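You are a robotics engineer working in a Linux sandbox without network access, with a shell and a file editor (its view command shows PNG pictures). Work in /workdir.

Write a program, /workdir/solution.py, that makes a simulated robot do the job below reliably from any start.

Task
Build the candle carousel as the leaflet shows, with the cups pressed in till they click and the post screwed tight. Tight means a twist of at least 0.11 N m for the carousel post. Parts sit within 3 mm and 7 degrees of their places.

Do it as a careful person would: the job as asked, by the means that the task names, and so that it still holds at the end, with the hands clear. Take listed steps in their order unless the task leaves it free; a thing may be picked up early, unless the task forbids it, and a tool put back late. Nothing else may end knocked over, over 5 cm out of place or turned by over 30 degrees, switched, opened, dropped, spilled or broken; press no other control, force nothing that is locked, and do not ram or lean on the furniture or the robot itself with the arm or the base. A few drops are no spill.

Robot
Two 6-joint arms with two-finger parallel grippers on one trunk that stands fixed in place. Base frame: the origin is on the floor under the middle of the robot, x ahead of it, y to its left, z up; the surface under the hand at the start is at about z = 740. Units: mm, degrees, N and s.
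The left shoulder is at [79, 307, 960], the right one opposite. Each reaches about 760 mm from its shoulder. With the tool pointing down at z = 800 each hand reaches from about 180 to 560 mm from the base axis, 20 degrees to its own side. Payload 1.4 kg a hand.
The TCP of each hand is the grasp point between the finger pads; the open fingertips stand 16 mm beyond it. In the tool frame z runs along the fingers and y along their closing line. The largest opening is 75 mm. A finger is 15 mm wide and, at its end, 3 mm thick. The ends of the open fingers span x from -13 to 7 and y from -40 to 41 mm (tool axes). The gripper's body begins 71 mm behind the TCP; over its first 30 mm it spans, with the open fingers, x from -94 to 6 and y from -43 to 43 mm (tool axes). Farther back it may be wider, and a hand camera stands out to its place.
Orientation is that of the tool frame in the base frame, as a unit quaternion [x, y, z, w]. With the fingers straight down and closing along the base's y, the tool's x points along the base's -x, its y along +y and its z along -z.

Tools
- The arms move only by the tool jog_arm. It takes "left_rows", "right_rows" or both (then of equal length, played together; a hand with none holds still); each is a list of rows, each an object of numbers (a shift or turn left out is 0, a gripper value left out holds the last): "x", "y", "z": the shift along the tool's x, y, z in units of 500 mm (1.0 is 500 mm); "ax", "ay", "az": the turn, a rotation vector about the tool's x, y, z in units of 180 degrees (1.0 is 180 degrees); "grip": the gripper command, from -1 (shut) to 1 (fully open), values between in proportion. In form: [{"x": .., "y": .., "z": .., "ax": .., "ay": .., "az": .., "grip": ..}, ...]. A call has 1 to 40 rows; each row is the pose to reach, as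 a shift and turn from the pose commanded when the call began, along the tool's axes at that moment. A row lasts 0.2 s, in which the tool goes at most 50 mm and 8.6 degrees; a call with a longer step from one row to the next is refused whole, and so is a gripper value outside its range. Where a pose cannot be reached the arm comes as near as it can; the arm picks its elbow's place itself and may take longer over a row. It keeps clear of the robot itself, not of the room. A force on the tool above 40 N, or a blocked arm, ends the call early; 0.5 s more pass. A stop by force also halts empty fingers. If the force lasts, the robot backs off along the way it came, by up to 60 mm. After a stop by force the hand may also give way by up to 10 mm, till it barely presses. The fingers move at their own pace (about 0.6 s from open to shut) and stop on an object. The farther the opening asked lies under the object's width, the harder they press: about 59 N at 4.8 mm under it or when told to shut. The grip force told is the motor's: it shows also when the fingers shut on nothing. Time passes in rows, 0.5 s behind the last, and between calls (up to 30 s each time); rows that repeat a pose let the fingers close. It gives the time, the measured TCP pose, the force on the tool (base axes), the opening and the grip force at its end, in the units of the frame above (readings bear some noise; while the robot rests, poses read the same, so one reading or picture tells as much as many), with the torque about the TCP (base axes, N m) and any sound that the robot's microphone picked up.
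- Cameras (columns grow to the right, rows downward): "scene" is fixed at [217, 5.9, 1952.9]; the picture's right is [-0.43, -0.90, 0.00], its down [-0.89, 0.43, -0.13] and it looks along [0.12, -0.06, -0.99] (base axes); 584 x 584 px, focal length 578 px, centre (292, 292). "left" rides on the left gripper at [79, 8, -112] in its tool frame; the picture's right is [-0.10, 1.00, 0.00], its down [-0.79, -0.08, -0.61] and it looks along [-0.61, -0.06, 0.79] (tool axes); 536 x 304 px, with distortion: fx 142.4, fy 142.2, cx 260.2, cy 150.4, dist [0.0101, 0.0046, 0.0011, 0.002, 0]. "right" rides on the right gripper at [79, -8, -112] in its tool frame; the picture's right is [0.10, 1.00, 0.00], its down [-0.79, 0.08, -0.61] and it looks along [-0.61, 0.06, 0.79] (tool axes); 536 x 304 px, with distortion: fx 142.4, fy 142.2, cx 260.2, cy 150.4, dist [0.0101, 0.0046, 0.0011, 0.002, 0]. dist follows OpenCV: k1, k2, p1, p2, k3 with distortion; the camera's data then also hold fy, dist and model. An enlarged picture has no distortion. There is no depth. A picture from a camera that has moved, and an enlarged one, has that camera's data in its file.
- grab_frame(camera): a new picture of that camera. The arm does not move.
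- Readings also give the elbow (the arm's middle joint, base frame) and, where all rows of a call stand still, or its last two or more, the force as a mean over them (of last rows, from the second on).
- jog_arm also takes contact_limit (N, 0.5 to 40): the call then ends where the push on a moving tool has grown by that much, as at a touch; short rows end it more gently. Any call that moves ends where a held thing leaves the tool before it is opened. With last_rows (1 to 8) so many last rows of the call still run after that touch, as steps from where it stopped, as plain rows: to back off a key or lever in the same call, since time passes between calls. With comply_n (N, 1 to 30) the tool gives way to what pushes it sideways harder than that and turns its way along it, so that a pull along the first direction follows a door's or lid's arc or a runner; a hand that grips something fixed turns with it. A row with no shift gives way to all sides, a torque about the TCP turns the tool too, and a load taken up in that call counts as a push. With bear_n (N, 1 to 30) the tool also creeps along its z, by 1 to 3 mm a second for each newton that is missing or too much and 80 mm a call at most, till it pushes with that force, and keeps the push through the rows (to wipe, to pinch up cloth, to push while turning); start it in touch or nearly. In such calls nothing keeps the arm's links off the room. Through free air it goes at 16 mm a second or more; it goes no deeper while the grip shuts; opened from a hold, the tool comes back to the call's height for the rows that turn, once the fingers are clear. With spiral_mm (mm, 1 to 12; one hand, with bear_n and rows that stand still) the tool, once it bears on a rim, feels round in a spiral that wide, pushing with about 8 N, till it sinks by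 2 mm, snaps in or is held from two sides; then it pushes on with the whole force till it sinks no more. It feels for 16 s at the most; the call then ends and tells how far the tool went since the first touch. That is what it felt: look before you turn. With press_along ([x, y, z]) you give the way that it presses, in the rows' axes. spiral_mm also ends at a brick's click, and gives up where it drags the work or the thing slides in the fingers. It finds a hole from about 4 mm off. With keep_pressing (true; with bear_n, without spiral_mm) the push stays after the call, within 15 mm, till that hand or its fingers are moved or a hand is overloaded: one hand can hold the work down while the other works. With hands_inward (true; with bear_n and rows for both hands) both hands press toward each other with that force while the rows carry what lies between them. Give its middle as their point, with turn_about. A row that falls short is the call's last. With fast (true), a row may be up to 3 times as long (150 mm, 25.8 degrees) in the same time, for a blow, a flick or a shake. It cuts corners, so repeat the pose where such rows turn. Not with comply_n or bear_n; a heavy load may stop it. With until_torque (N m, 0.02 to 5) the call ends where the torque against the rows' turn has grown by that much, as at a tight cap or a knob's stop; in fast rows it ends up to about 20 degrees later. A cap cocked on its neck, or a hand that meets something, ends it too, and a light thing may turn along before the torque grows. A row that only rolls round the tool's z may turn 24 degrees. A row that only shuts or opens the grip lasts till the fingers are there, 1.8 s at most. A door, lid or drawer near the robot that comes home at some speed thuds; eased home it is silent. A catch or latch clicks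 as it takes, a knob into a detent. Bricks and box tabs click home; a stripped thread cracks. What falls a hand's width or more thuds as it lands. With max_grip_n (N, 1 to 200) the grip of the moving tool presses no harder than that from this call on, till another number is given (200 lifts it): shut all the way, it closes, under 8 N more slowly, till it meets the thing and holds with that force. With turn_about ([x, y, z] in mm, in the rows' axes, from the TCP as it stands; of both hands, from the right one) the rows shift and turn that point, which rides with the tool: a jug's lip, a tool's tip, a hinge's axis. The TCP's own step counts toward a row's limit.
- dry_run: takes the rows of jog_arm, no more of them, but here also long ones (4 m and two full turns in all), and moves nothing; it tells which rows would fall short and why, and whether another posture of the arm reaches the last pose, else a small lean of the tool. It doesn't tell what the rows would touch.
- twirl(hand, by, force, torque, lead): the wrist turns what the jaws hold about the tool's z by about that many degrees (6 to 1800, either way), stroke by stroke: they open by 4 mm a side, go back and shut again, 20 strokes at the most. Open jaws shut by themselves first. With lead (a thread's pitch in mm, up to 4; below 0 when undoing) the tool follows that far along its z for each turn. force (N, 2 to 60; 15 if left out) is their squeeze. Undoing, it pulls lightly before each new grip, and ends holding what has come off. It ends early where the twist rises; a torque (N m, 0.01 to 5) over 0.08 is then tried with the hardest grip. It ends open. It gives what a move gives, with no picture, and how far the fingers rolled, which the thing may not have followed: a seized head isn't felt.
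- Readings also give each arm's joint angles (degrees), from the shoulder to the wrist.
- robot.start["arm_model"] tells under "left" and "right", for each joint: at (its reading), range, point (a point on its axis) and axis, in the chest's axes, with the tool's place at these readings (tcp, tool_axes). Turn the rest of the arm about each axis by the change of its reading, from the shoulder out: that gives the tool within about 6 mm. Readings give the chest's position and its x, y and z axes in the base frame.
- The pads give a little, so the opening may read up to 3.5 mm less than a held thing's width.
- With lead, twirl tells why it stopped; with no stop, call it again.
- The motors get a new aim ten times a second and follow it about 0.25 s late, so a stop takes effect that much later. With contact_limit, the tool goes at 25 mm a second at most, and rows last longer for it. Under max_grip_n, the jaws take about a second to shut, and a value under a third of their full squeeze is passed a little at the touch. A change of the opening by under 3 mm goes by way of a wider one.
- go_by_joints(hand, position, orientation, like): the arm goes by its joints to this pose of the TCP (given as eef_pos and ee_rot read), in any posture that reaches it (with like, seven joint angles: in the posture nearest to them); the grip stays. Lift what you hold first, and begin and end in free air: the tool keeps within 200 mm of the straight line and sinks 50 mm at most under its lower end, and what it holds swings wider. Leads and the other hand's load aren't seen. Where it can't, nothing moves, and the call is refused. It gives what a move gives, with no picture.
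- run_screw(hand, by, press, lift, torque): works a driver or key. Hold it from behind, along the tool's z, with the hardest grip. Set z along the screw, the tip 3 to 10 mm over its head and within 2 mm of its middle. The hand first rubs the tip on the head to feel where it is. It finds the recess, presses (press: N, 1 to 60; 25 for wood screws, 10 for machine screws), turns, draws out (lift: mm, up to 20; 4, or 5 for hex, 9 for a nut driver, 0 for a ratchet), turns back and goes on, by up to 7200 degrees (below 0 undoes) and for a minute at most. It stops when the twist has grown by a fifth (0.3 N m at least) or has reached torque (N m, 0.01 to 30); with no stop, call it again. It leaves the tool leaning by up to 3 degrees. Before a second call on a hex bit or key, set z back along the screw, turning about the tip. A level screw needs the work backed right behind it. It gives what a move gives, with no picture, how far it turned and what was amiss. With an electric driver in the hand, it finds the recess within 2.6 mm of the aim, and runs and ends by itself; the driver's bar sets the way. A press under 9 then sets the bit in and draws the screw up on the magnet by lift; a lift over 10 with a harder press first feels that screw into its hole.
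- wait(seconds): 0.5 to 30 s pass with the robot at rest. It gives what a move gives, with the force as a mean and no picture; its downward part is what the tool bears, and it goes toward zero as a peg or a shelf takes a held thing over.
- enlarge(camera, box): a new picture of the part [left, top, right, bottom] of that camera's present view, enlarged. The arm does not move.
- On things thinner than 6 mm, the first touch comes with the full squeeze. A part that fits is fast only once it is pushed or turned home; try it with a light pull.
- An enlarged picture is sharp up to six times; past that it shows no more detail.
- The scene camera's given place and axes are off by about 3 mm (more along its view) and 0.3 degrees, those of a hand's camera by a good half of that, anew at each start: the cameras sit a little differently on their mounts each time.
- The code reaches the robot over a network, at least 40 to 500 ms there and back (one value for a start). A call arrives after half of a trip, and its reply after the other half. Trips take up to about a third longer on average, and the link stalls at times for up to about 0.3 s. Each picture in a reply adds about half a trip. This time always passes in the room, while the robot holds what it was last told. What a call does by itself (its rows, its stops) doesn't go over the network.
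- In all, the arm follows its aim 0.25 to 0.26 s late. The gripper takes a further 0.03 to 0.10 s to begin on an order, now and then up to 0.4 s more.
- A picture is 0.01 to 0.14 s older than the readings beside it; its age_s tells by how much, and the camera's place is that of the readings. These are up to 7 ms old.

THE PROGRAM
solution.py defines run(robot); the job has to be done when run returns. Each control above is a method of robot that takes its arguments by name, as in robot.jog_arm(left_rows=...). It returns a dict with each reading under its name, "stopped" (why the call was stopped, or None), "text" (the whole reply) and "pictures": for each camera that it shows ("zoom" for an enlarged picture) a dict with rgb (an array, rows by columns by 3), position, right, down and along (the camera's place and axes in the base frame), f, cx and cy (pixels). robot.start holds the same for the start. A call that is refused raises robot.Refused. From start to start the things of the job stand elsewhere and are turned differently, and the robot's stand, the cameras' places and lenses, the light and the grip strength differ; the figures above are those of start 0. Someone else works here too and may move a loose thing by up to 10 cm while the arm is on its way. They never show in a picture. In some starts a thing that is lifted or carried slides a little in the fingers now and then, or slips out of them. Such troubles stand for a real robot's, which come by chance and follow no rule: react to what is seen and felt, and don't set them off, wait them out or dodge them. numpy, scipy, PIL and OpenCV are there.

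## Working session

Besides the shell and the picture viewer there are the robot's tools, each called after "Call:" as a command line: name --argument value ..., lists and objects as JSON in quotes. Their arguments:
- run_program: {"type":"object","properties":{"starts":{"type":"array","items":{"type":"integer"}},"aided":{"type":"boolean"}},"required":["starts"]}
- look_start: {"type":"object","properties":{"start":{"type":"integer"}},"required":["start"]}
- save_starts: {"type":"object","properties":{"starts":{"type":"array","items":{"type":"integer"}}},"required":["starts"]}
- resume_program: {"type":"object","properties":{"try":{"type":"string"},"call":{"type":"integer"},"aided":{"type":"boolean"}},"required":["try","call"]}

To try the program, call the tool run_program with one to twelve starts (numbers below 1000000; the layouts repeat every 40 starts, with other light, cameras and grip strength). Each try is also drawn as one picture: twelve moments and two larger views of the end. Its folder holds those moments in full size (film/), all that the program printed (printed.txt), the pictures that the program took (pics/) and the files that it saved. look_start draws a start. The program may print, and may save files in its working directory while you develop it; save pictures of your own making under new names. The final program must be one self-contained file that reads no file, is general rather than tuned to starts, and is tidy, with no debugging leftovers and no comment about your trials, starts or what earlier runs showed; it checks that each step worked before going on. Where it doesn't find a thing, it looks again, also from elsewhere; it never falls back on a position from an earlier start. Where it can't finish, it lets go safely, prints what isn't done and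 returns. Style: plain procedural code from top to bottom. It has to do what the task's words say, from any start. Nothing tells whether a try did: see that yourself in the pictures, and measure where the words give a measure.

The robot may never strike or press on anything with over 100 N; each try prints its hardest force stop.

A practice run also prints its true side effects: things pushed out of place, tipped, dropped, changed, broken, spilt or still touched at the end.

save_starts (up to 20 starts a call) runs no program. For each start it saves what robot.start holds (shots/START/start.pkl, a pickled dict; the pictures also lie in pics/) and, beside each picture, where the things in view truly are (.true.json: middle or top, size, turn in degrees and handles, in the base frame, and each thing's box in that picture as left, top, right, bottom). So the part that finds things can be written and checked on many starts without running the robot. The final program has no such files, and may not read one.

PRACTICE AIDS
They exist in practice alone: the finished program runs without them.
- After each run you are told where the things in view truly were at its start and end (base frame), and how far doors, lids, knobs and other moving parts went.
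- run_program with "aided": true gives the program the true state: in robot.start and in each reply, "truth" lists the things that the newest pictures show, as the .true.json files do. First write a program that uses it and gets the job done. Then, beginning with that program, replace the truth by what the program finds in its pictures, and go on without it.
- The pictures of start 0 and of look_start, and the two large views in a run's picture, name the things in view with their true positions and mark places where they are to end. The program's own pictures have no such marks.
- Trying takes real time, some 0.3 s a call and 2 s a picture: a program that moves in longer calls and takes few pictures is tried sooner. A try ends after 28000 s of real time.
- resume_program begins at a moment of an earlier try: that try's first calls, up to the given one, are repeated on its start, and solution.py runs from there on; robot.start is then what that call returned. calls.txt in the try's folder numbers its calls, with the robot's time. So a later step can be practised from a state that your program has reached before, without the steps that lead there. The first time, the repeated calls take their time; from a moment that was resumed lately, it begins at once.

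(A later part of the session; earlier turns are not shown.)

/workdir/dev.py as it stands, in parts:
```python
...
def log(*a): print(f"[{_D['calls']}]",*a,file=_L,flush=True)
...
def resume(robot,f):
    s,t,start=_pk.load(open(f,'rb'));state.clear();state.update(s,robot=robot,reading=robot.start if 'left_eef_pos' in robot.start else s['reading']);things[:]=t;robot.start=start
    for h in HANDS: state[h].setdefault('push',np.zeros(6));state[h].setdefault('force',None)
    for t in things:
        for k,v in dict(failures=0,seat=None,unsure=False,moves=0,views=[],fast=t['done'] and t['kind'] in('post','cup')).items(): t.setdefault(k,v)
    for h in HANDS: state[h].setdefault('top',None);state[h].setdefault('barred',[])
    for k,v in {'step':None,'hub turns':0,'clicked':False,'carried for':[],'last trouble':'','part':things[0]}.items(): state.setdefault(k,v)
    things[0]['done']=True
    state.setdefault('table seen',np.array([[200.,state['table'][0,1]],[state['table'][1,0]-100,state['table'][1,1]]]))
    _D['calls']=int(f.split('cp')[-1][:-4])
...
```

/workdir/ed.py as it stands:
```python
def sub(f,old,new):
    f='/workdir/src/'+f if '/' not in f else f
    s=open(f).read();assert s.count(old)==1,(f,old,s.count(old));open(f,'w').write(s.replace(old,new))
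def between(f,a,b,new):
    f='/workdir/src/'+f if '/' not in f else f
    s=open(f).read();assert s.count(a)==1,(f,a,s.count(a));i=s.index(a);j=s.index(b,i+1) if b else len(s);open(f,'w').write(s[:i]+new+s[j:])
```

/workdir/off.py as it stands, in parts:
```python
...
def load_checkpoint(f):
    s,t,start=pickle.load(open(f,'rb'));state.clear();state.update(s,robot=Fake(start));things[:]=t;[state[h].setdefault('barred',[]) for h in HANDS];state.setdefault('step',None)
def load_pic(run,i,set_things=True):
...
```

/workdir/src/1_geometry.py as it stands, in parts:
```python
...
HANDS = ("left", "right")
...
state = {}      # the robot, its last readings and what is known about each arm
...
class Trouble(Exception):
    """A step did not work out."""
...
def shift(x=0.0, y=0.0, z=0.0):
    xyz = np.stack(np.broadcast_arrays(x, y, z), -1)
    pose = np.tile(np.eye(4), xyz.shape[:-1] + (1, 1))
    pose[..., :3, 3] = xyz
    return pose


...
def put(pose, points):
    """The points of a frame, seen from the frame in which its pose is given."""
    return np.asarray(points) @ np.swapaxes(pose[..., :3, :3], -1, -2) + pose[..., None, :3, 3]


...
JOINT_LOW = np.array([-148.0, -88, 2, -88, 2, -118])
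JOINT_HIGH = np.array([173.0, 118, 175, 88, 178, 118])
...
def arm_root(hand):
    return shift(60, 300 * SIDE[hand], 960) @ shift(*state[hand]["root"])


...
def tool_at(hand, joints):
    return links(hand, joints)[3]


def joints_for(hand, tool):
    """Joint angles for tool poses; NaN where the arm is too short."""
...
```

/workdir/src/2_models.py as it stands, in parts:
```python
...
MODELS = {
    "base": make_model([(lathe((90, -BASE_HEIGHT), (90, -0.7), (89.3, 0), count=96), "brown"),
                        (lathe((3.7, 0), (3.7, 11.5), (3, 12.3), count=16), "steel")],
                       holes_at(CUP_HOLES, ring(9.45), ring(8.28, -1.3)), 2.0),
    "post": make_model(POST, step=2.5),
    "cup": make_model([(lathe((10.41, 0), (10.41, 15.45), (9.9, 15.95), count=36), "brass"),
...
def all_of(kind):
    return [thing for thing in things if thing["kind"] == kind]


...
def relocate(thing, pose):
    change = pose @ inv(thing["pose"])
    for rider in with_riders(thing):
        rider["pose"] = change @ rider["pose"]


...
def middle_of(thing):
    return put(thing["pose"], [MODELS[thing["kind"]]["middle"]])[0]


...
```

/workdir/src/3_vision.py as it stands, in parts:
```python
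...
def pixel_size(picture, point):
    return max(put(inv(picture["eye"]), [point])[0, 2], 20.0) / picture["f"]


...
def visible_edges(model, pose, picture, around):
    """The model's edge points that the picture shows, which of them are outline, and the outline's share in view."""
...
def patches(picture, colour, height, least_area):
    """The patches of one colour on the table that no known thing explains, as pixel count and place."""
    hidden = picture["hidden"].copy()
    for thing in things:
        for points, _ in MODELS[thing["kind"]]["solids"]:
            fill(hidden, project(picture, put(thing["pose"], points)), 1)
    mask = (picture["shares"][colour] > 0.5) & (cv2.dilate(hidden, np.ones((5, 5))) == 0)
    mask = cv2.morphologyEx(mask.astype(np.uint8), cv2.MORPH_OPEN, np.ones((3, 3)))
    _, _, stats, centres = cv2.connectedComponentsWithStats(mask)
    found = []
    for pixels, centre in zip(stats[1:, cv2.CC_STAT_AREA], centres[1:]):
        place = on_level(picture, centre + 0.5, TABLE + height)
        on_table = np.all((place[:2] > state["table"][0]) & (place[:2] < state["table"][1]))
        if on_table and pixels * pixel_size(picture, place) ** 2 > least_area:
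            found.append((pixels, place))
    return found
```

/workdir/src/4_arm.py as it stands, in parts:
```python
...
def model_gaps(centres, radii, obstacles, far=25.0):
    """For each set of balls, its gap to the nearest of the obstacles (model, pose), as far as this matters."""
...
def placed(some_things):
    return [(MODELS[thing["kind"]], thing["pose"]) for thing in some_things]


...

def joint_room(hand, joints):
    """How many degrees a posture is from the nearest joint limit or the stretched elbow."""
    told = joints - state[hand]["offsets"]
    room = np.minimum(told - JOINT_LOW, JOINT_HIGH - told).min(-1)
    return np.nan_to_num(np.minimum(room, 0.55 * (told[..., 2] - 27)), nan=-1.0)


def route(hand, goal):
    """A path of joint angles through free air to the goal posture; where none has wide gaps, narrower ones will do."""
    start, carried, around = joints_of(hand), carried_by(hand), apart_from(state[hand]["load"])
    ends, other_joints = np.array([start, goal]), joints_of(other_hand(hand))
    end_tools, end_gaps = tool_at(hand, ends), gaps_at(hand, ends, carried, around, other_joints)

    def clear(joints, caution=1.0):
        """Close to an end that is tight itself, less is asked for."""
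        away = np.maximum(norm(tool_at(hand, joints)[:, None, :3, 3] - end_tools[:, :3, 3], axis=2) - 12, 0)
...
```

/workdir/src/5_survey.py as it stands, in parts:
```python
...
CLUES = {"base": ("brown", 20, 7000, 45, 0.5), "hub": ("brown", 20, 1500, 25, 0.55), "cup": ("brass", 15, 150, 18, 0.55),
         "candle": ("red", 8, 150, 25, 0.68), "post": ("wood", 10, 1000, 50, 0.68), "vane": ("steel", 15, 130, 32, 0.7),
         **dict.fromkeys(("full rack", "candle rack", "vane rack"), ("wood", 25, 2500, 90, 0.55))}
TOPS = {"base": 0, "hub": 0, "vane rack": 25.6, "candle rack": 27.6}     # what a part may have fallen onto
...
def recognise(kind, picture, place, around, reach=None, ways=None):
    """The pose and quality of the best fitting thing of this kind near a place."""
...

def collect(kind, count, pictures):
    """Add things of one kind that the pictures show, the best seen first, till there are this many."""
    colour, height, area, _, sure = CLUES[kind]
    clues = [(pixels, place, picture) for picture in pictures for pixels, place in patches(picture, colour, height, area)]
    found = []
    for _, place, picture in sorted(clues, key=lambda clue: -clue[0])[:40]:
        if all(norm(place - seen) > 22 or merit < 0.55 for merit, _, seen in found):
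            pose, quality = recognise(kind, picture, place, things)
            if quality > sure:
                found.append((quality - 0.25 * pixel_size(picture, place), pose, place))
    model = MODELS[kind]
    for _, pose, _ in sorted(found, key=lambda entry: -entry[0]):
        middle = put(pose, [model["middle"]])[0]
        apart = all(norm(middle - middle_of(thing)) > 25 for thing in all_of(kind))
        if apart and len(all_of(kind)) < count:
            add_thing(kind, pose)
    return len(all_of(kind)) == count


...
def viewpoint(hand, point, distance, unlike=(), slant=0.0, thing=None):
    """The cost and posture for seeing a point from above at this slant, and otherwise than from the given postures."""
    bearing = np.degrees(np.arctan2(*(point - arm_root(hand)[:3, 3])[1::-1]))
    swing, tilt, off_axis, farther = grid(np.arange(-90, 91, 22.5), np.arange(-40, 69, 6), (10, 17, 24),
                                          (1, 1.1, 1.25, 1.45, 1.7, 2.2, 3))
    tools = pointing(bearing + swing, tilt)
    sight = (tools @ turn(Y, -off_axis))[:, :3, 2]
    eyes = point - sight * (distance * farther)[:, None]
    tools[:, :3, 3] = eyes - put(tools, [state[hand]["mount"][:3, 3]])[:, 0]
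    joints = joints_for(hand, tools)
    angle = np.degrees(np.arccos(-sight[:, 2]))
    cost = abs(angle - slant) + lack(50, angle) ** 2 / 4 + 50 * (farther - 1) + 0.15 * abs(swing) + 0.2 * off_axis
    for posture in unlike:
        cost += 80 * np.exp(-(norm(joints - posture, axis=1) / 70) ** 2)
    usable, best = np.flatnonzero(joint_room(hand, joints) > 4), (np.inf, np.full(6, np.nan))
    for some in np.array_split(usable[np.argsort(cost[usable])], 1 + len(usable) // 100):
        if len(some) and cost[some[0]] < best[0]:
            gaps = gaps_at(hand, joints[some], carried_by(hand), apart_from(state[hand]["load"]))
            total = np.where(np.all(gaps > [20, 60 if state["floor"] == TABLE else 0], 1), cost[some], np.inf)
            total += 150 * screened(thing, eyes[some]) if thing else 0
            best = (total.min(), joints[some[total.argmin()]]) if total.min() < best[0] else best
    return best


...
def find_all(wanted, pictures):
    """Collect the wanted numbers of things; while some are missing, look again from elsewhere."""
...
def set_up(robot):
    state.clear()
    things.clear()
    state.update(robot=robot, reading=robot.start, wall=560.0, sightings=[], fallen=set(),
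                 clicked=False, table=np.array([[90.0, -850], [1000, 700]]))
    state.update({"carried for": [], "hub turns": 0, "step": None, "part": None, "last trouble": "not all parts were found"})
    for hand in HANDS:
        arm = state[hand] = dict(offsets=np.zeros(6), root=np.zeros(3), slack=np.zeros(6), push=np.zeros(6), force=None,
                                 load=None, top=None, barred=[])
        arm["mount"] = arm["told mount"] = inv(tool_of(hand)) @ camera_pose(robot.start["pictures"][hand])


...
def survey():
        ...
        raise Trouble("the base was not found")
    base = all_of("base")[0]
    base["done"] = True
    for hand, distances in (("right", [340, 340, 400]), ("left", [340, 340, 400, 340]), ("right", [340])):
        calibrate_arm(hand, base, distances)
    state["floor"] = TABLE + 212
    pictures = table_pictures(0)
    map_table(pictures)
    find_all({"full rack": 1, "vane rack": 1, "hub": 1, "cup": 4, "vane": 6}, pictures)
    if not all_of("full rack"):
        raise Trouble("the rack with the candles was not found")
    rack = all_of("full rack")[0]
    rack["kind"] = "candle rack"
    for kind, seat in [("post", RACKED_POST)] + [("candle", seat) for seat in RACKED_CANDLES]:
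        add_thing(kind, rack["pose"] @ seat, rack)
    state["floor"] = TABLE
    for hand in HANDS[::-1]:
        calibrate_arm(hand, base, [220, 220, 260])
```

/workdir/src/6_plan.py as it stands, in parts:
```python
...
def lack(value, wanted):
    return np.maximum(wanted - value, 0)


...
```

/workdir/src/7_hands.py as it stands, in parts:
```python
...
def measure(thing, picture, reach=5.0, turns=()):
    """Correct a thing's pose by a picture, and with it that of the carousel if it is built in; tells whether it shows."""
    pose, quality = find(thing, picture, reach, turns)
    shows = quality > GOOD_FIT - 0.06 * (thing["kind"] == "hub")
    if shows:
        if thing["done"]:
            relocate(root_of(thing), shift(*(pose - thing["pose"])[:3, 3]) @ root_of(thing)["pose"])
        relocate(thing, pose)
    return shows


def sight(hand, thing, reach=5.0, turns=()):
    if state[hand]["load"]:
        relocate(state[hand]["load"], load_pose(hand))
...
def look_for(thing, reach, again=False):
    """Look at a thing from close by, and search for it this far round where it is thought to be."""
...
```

View /tmp/m.png

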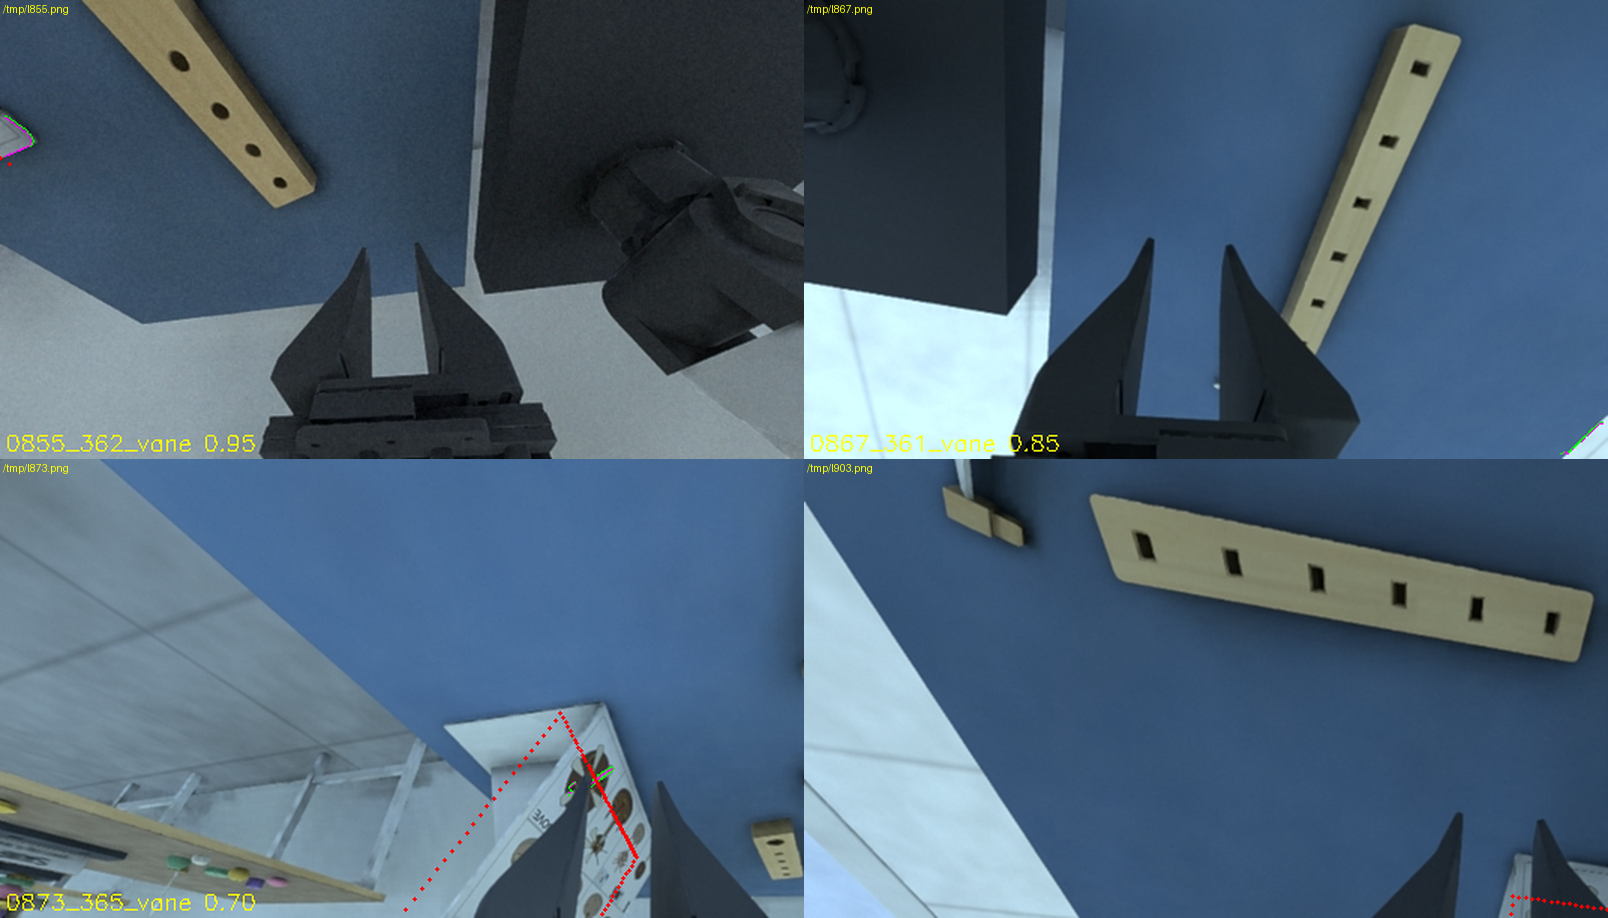

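```bash
cd /workdir; cat > /tmp/p.py <<'EOF'
exec(open('/workdir/ed.py').read())
between('4_arm.py','def joint_room(hand, joints):','def route(','''def joint_room(hand, joints):
    """How many degrees a posture is from the nearest joint limit or the stretched elbow, as read and as it truly is."""
    arm = state[hand]
    both = np.array([joints - arm["offsets"], joints_for(hand, shift(*arm["root"]) @ tool_at(hand, joints))])
    room = np.minimum(both - JOINT_LOW, JOINT_HIGH - both).min(-1)
    return np.nan_to_num(np.minimum(room, 0.55 * (both[..., 2] - 27)).min(0), nan=-1.0)


''')
sub('5_survey.py','''    usable, best = np.flatnonzero(joint_room(hand, joints) > 4), (np.inf, np.full(6, np.nan))
''','''    calibrated = any(side == hand for side, _, _ in state["sightings"])
    usable, best = np.flatnonzero(joint_room(hand, joints) > (4 if calibrated else 10)), (np.inf, np.full(6, np.nan))
''')
between('5_survey.py','def collect(kind, count, pictures):','    model = MODELS[kind]\n    for _, pose, _ in sorted(found','''def doubt(kind, pose, picture):
    """How much less a find counts that shows only in part, lies within another thing, or was looked for in vain."""
    middle = put(pose, [MODELS[kind]["middle"]])[0]
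    share = visible_edges(MODELS[kind], pose, picture, things)[2]
    bulky = [thing for thing in things if thing["kind"] in (*TOPS, "leaflet")]
    within = model_gaps(middle[None, :, None], np.zeros(1), placed(bulky))[0] < -3
    log('doubt', kind, middle.round(), 'share %.2f' % share, within)  # DEV
    return lack(share, 0.55) + 0.3 * within + 0.15 * sum(norm(middle - place) < 40 for place in state["in vain"])


def collect(kind, count, pictures):
    """Add things of one kind that the pictures show, the best seen first, till there are this many."""
    colour, height, area, _, sure = CLUES[kind]
    clues = [(pixels, place, picture) for picture in pictures for pixels, place in patches(picture, colour, height, area)]
    found = []
    for _, place, picture in sorted(clues, key=lambda clue: -clue[0])[:40]:
        if all(norm(place - seen) > 22 or merit < 0.55 for merit, _, seen in found):
            pose, quality = recognise(kind, picture, place, things)
            quality -= doubt(kind, pose, picture) if quality > sure else 0
            if quality > sure:
                found.append((quality - 0.25 * pixel_size(picture, place), pose, place))
''')
sub('5_survey.py','''    state.update({"carried for": [], "hub turns": 0, "step": None, "part": None, "last trouble": "not all parts were found"})
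''','''    state.update({"carried for": [], "hub turns": 0, "in vain": [], "step": None, "part": None,
                  "last trouble": "not all parts were found"})
''')
sub('5_survey.py','''    find_all({"full rack": 1, "vane rack": 1, "hub": 1, "cup": 4, "vane": 6}, pictures)
    if not all_of("full rack"):
        raise Trouble("the rack with the candles was not found")
''','''    find_all({"full rack": 1, "vane rack": 1}, pictures)
    if not any(look_for(rack, 60, again) for rack in all_of("full rack") for again in (False, True, True)):
        raise Trouble("the rack with the candles was not found")
    find_all({"hub": 1, "cup": 4, "vane": 6}, pictures)
''')
sub('7_hands.py','''    relocate(thing, pose)
    return found and (look_for(thing, 20) or look_for(thing, 20, True))
''','''    relocate(thing, pose)
    if found and (look_for(thing, 20) or look_for(thing, 20, True)):
        return True
    state["in vain"].append(middle_of(thing))
    return False
''')
sub('3_vision.py','''    """The patches of one colour on the table that no known thing explains, as pixel count and place."""''','''    """The patches of one colour on the table, within reach, that no known thing explains, as pixel count and place."""''')
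sub('3_vision.py','''        if on_table and pixels * pixel_size(picture, place) ** 2 > least_area:''','''        near = min(norm((place - arm_root(hand)[:3, 3])[:2]) for hand in HANDS) < 700
        if on_table and near and pixels * pixel_size(picture, place) ** 2 > least_area:''')
EOF
python /tmp/p.py; sed -i "s/for k,v in {'step':None,/for k,v in {'in vain':[],'step':None,/" dev.py; sed -i "s/state.setdefault('step',None)/state.setdefault('step',None);state.setdefault('in vain',[])/" off.py; cat sim.py; ls *.py
```

```text
"""kinematic stand-in for the robot with fake perception: finds planner dead ends.  python sim.py first last [drop p] [move p]"""
import os;os.environ['OMP_NUM_THREADS']=os.environ['OPENBLAS_NUM_THREADS']='1'
exec(open('/workdir/off.py').read())
import traceback
W=[];S={};START=pickle.load(open('/workdir/shots/9/start.pkl','rb'))
def log(*a): print(f"[{S['calls']}]",*a,file=S['log'],flush=True)
def checkpoint(name):
    if 0: pickle.dump(({k:v for k,v in state.items() if k!='robot'},things,START),open(f"/tmp/sim/cp{S['seed']}_{S['calls']}.pkl",'wb'))
def print(*a,**k):
    import builtins
    if 'file' in k: builtins.print(*a,**k)
    else: S['said']=a[0]
def overlay(*a): pass
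def noise(mm,deg): return from_step(np.r_[R.normal(0,mm,3),R.normal(0,deg,3)])
def riders(t): return [t]+[r for o in W if o['on'] is t for r in riders(o)]
def move_true(t,pose):
    c=pose@inv(t['pose'])
    for r in riders(t): r['pose']=c@r['pose']
def gap_true(kind,pose,rest):
    b=part_balls(kind,np.eye(4));return model_gaps(centres_of(pose,b),b[:,3],placed(rest),40)[0]
def layout():
    W.clear();U=R.uniform;b=np.array([U(355,600),U(-175,70)]);left=b[1]+U(585,655);front=min(U(100,270),b[0]-220)
    def add(kind,make,gap=12):
        for _ in range(500):
            p=make();c=put(p,MODELS[kind]['corners'])
            if c[:,0].min()>max(front+20,150) and c[:,1].max()<left-30 and c[:,1].min()>left-1230 and gap_true(kind,p,W)>gap and (kind not in PARTS or min(norm(c.mean(0)[:2]-[60,300*s]) for s in(1,-1))<675): break
        W.append(dict(kind=kind,pose=p,on=None,fast=False));return W[-1]
    at=lambda x,y,yaw,rest:shift(x,y)@turn(Z,yaw)@rest
    add('base',lambda:at(*b,U(0,360),resting(20)));add('leaflet',lambda:at(max(b[0]+U(160,320),610),b[1]+U(-90,90),U(-5,5),resting(0)))
    c=add('candle rack',lambda:at(np.clip(b[0]+U(-100,120),330,580),b[1]+U(170,350),U(-115,-65),resting(0)),20)
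    v=add('vane rack',lambda:at(np.clip(b[0]+U(-80,100),330,560),b[1]-U(240,400),U(85,97),resting(0)),20)
    add('hub',lambda:at(b[0]-U(30,200),b[1]-U(40,360),U(0,360),resting(17)),20)
    for _ in range(4): add('cup',lambda:at(c['pose'][0,3]+U(-230,190),c['pose'][1,3]+U(-420,200),0,resting(12)),20)
    for k in range(6):
        r=R.random() if k==0 else 1
        if r<.35: W.append(dict(kind='vane',pose=v['pose']@shift(50.*R.integers(6)-125,0,25.6)@turn(Z,R.choice([90,-90]))@DROOP,on=None,fast=False));continue
        rest=RESTING['vane'][2 if r<.45 else 0][0]
        add('vane',lambda:at(v['pose'][0,3]+U(-220,130),v['pose'][1,3]+U(-220,330),U(0,360),rest)@shift(-32))
    for kind,seat in [('post',RACKED_POST)]+[('candle',s) for s in RACKED_CANDLES]: W.append(dict(kind=kind,pose=c['pose']@seat,on=c,fast=False))
    S['table']=np.array([[front,left-1260],[front+700,left]])
class Robot:
    start=START
    class Refused(Exception): pass
def call(control,**k): S['calls']+=1;return state['reading']
def seats_true(t):
    if t['kind'] not in PARTS: return []
    p=PARTS[t['kind']];return [(s,s['pose']@seat) for s in W if s['kind']==p['support'] and (s['on'] or s['kind']=='base') for seat in p['seats']]
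def seat_under(t):
    for s,g in seats_true(t):
        e=inv(g)@t['pose']
        if norm(e[:2,3])<14 and -30<e[2,3]<PARTS[t['kind']]['depth'] and tilt_of(e)<9 and (t['kind']!='vane' or abs(yaw_of(e))<9): return s,g,e[2,3]
def fall(t,wild=False):
    kind=t['kind'];ways=[r for r,_ in RESTING[kind]][:3 if kind=='vane' else 9];up=t['pose'][2,:3]
    if kind in('post','candle') and tilt_of(t['pose'])>8 or wild and kind in('post','candle'): rest=ways[0]
    elif wild: rest=ways[R.choice(len(ways))] if R.random()<.5 else ways[0]
    elif kind=='vane' and -142<np.degrees(np.arctan2(up[1],up[2]))<20 or kind=='hub' and tilt_of(t['pose'])<80: rest=ways[0]
    elif kind!='vane': rest=min(ways,key=lambda r:abs(tilt_of(r)-tilt_of(t['pose'])))
    else: rest=max(ways,key=lambda r:r[2,:3]@up)
    axis=2 if kind in('post','candle') and abs(rest[2,2])<.5 else 0
    head=lambda p:np.degrees(np.arctan2(p[1,axis],p[0,axis]))
    for k in range(300):
        p=turn(Z,head(t['pose'])-head(rest)+R.normal(0,90 if wild else 1.5))@rest;m=middle_of(t)+R.normal(0,40 if wild else 1+k/10,3)
        p=shift(*(m-put(p,[MODELS[kind]['middle']])[0])[:2])@p
        if gap_true(kind,p,[o for o in W if not any(o is r for r in riders(t))])>-1: break
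    move_true(t,p)
def let_go(hand,wild=False):
    t=S['held'].pop(hand)[0];u=None if wild else seat_under(t)
    if S.get('turning'): u=(*seats_true(t)[0],0);S['turning']=False
    if t['kind']=='base' : move_true(t,shift(*t['pose'][:2,3],760)@turn(Z,yaw_of(t['pose'])));return
    if u and u[2]<3.5:
        s,g,_=u;p=g@(DROOP if t['kind']=='vane' else turn(Z,yaw_of(inv(g)@t['pose'])));t['on']=s
        if t['kind']=='post': p=p@shift(z=-4.5*min(S['screwed']/1080,1));t['fast']=S['screwed']>=1080
        move_true(t,p)
    else:
        low=corners_of(t)[:,2].min()-TABLE
        if low>14: S['events'].append(f"drop-{t['kind']}");log('SIM dropped',t['kind'],low)
        t['on']=None;fall(t,low>25)
def set_width(hand,w): state['reading']=dict(state['reading']);state['reading'][hand+'_grip_width']=w
def set_fingers(hand,opening,squeeze=200):
    S['calls']+=1
    if opening>0:
        if hand in S['held']: let_go(hand)
        set_width(hand,min(opening,75));return opening
    tool=tool_of(hand);pad=put(tool,slab((-4,0,4),(-4,0,4),(4,8,12,15)))
    c=[t for t in W if t['kind'] in GRASPS and model_gaps(pad.T[None],np.zeros(len(pad)),placed([t]))[0]<0]
    if not c: set_width(hand,0.);return 0.
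    t=min(c,key=lambda t:t['kind']=='base');S['picks']+=1;S['turning']=t['kind']=='post' and t['on'] is not None and t['on']['kind']=='base' and state['part']['kind']=='post' and state['part']['on'] is all_of('base')[0] and not state['part']['done']
    if t['kind']=='post' and t['fast'] and not S['turning']: t=t['on']
    in_hand=inv(tool)@t['pose'];seated=t['on'] is not None and t['kind'] in('hub','post') and t['on']['kind']!='candle rack'
    if not seated and t['kind']!='base':
        k=3 if R.random()<.12 else 1;in_hand=shift(z=10)@shift(R.normal(0,.9*k),0,R.normal(0,.8*k))@from_step(np.r_[0,0,0,R.normal(0,[.6,1.2*k,.8])])@shift(z=-10)@in_hand
    S['picks']-=seated;t['on']=None;S['held'][hand]=t,in_hand;S['jam']=None;set_width(hand,state[hand]['width']-1.2)
def follow(hand,path,pace=35.,force=None,**options):
    arm=state[hand];S['calls']+=1;path=subdivide(hand,[aim_of(hand),*path],8,3);assert np.isfinite(path).all();stopped=None
    held=S['held'].get(hand);end=path[-1];tool=tool_at(hand,end)@noise(.4,.1)
    if held and S.get('turning'):
        turned=-sum(wrap(np.diff(yaw_of(tool_at(hand,path)@held[1]))));S['screwed']+=turned
        if S['screwed']>1080 and options: stopped='the torque grew'
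    elif held:
        t=held[0];move_true(t,tool@held[1]);u=seat_under(t)
        if u:
            if S['jam'] is None: S['jam']=R.random()<.15 and state[hand]['load'] is not None
            floor=PARTS[t['kind']]['depth']*(.99 if norm((inv(u[1])@t['pose'])[:2,3])>3.2 else .6 if S['jam'] else 0)
            tool=shift(z=max(0,floor-u[2]))@tool
            if t['kind']=='cup' and (force or 0)>5 and not floor: state['clicked']=True;t['fast']=True
        else: S['jam']=None;tool=shift(z=max(0,TABLE-corners_of(t)[:,2].min()))@tool
    b=finger_balls(opening_of(hand));tool=shift(z=max(0,TABLE-(put(tool,b[:,:3])[:,2]-b[:,3]).min()))@tool
    q=joints_for(hand,tool);q=q if np.isfinite(q).all() else end
    rest=[o for o in W if o is not S.get('ghost') and not(held and any(o is r for r in riders(held[0])))]
    if pace>15 and S['move'] and R.random()<S['move']:
        t=R.choice([o for o in rest if o['kind'] in GRASPS and not o['on'] and abs(corners_of(o)[:,2].min()-TABLE)<3 and not any(o is h[0] for h in S['held'].values())] or [None])
        for _ in range(20 if t else 0):
            p=shift(*R.uniform(-70,70,2))@t['pose']
            if gap_true(t['kind'],p,[o for o in W if not any(o is r for r in riders(t))])>15 and 200<p[0,3]<620 and abs(p[1,3])<S['table'][1,1]-80: move_true(t,p);S['events'].append('moved-'+t['kind']);log('SIM moved',t['kind']);break
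    balls=np.vstack([finger_balls(opening_of(hand)+3*bool(held)),BODY_BALLS]+([part_balls(held[0]['kind'],held[1])] if held and pace>15 else []))
    c,r=arm_balls(hand,np.vstack([path[1:-1] if force is None else np.zeros((0,6)),q]),balls)
    g=model_gaps(c,r,placed(rest),1).min()
    if g<-2.2:
        k=min(rest,key=lambda o:model_gaps(c,r,placed([o]),1).min())['kind'];S['events'].append(f'hit-{k}{g:.0f}');log('SIM hit',k,g,'pace',pace)
    set_joints(hand,q);arm.update(aim=end,force=None if stopped else force)
    if held:
        move_true(held[0],tool_of(hand)@held[1])
        if pace>15 and held[0]['kind']!='base' and state[hand]['load'] and R.random()<S['drop']:
            move_true(held[0],tool_at(hand,path[R.integers(len(path))])@held[1]);let_go(hand,True);set_width(hand,0.);stopped='the held thing left the tool'
    return stopped
def snap(camera,points,margin=8.):
    S['calls']+=1;S['pics']+=1
    if camera not in HANDS: return dict(eye=shift(400,0,1900)@turn(X,180),f=570.,centre=np.array([600.,600]),screens=[],hidden=np.zeros((1200,1200),np.uint8))
    tool=tool_of(camera)
    return dict(tool=tool,eye=tool@state[camera]['mount'],f=142.,centre=np.array([260.,150]),hidden=np.zeros((304,536),np.uint8),
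                screens=[ConvexHull(put(tool,c)).equations for c in [s[0] for s in finger_solids(opening_of(camera))]+GRIPPER_BODY]+[ConvexHull(SHELF['solids'][0][0]-[12,0,0]).equations])
def share(t,picture):
    k=(id(t),t['pose'].tobytes())
    if k not in picture: picture[k]=visible_edges(MODELS[t['kind']],t['pose'],picture,[o for o in W if o is not t])[2]
    return picture[k]
def alike(t,guess):
    kind=t['kind']
    if kind=='vane': return t['pose']
    period={'base':90,'hub':60,'candle rack':360,'vane rack':180}.get(kind,.01)
    return t['pose']@turn(Z,period*np.round(yaw_of(inv(t['pose'])@guess)/period))
def fit(model,guess,picture,spread,reach,around=(),axes=None,prior=None):
    kind=[k for k,m in MODELS.items() if m is model][0]
    for t in W:
        if t['kind']==kind:
            p=alike(t,guess)
            if norm(put(p,model['corners'])-put(guess,model['corners']),axis=1).mean()<reach+3: return p@noise(.3,.25),.9*min(1,share(t,picture)/.25)
    return guess,.2
def unexplained(kind,around): return [t for t in W if t['kind']==kind and all(norm(middle_of(t)-middle_of(o))>9 for o in around if o['kind']==kind)]
def recognise(kind,picture,place,around,reach=None,ways=None):
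    for t in sorted(unexplained(kind,around),key=lambda t:norm(middle_of(t)-place)):
        ups=[r[2,:3] for r,_ in ways];up=t['pose'][2,:3]
        if abs(middle_of(t)-place)[:2].max()<reach+8 and share(t,picture)>.3 and max(u@up if kind=='vane' else np.cos(np.arccos(np.clip(u[2],-1,1))-np.arccos(np.clip(up[2],-1,1))) for u in ups)>.95:
            S['yaw',kind]=t;return alike(t,shift(*place)@ways[0][0])@noise(1,.5),.9
    return None,0.
def collect(kind,count,pictures):
    for t in unexplained(kind,things):
        if len(all_of(kind))<count and not t['on'] and any(share(t,p)>.5 for p in pictures): add_thing(kind,t['pose']@noise(2,1))
    return len(all_of(kind))==count
def match_riders(thing,picture):
    t=[t for t in W if t['kind']==thing['kind']][0]
    if norm(middle_of(t)-middle_of(thing))>10 or share(t,picture)<.15: return False
    e=yaw_of(inv(thing['pose'])@alike(t,thing['pose']));relocate(thing,thing['pose']@turn(Z,e));return True
def survey():
    things.clear();state['floor']=TABLE;state['table seen']=S['table'].copy();state['table']=S['table'].copy();state['wall']=S['table'][1,1]+100
    for h in HANDS: set_joints(h,parked(h));state[h]['offsets']=R.normal(0,[1,1.5,1.5,2,2,2]);set_joints(h,parked(h))
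    for t in W:
        n=add_thing(t['kind'],t['pose']@noise(1.5,.4) if t['kind']!='base' else t['pose'].copy(),all_of('candle rack')[0] if t['on'] else None);n['done']=t['kind']=='base'
        if t['on']: n['pose']=n['on']['pose']@inv(t['on']['pose'])@t['pose']
    log('layout',' '.join('%s:%d,%d'%(t['kind'],*middle_of(t)[:2]) for t in W if t['kind']!='candle'))
_attempt=attempt
def attempt(step,*a):
    r=_attempt(step,*a)
    if not r: S['events'].append('T:'+state['last trouble'].replace('the ','').replace(' ','_')[:34])
    if not r and 'first' not in S: S['first']=1;pickle.dump(({k:v for k,v in state.items() if k!='robot'},things,START),open(f"/tmp/sim/first{S['seed']}.pkl",'wb'))
    if S['calls']>6000: raise RuntimeError('too long')
    return r
_turn_hub=turn_hub
def turn_hub(*a): S['turns']+=1;_turn_hub(*a)
_nudge=nudge
def nudge(part,*a):
    t=min([t for t in W if t['kind']==part['kind']],key=lambda t:norm(middle_of(t)-middle_of(part)));S['events'].append('nudge-'+part['kind']);S['ghost']=t
    try: _nudge(part,*a)
    finally: S['ghost']=None
    t['pose']=part['pose']@shift(*R.normal(0,5,3));t['pose']=turn(Z,0)@shift(*t['pose'][:3,3])@turn(Z,R.normal(0,12))@shift(*-t['pose'][:3,3])@t['pose'];fall(t)
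def trial(seed,drop=0,move=0,keep=False):
    global R,dice
    os.makedirs('/tmp/sim',exist_ok=True);R=np.random.default_rng(seed);dice=np.random.default_rng(0);S.clear()
    S.update(seed=seed,keep=keep,calls=0,pics=0,picks=0,turns=0,screwed=0,held={},events=[],drop=drop,move=move,said='',log=open(f'/tmp/sim/{seed}.txt','w'));layout();t0=time.process_time()
    try: run(Robot())
    except Exception as e: log(traceback.format_exc());S['said']='CRASH '+repr(e)[:80]
    ok=all(t['on'] and t['on']['kind']==PARTS[t['kind']]['support'] and (t['fast'] or t['kind'] not in('post','cup')) for t in W if t['kind'] in PARTS) and not S['held']
    pickle.dump(({k:v for k,v in state.items() if k!='robot'},things,START),open(f'/tmp/sim/end{seed}.pkl','wb'));ev={}
    for e in S['events']: ev[e]=ev.get(e,0)+1
    return f"{seed} {'ok' if ok else 'FAIL'} c{S['calls']} p{S['picks']} t{S['turns']} {time.process_time()-t0:.0f}s "+' '.join(k+(f'*{n}' if n>1 else '') for k,n in ev.items())+('' if ok and S['said']=='The carousel is built.' else ' || '+S['said'][:110])
if __name__=='__main__':
    from multiprocessing import Pool
    from functools import partial
    a=sys.argv[1:];seeds=range(*map(int,a[0].split('-'))) if '-' in a[0] else list(map(int,a[0].split(',')))
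    with Pool(2) as pool:
        for line in pool.imap_unordered(partial(trial,drop=float(a[1]) if a[1:] else 0,move=float(a[2]) if a[2:] else 0,keep=len(seeds)<5),seeds): print(line,file=sys.stdout,flush=True)
bund.py
cal2.py
cal3.py
cal4.py
cal5.py
cal6.py
cal7.py
cal8.py
cal9.py
dev.py
e1.py
e10.py
e11.py
e1b.py
e2.py
e20.py
e21.py
e3.py
e4.py
e5.py
e6.py
e7.py
e8.py
e9.py
ed.py
ex.py
j4.py
j5.py
j6.py
lf.py
lib0.py
mont.py
off.py
plot.py
shape.py
sim.py
solution.py
tr.py
vis0.py
x1.py
x2.py
x3.py
```

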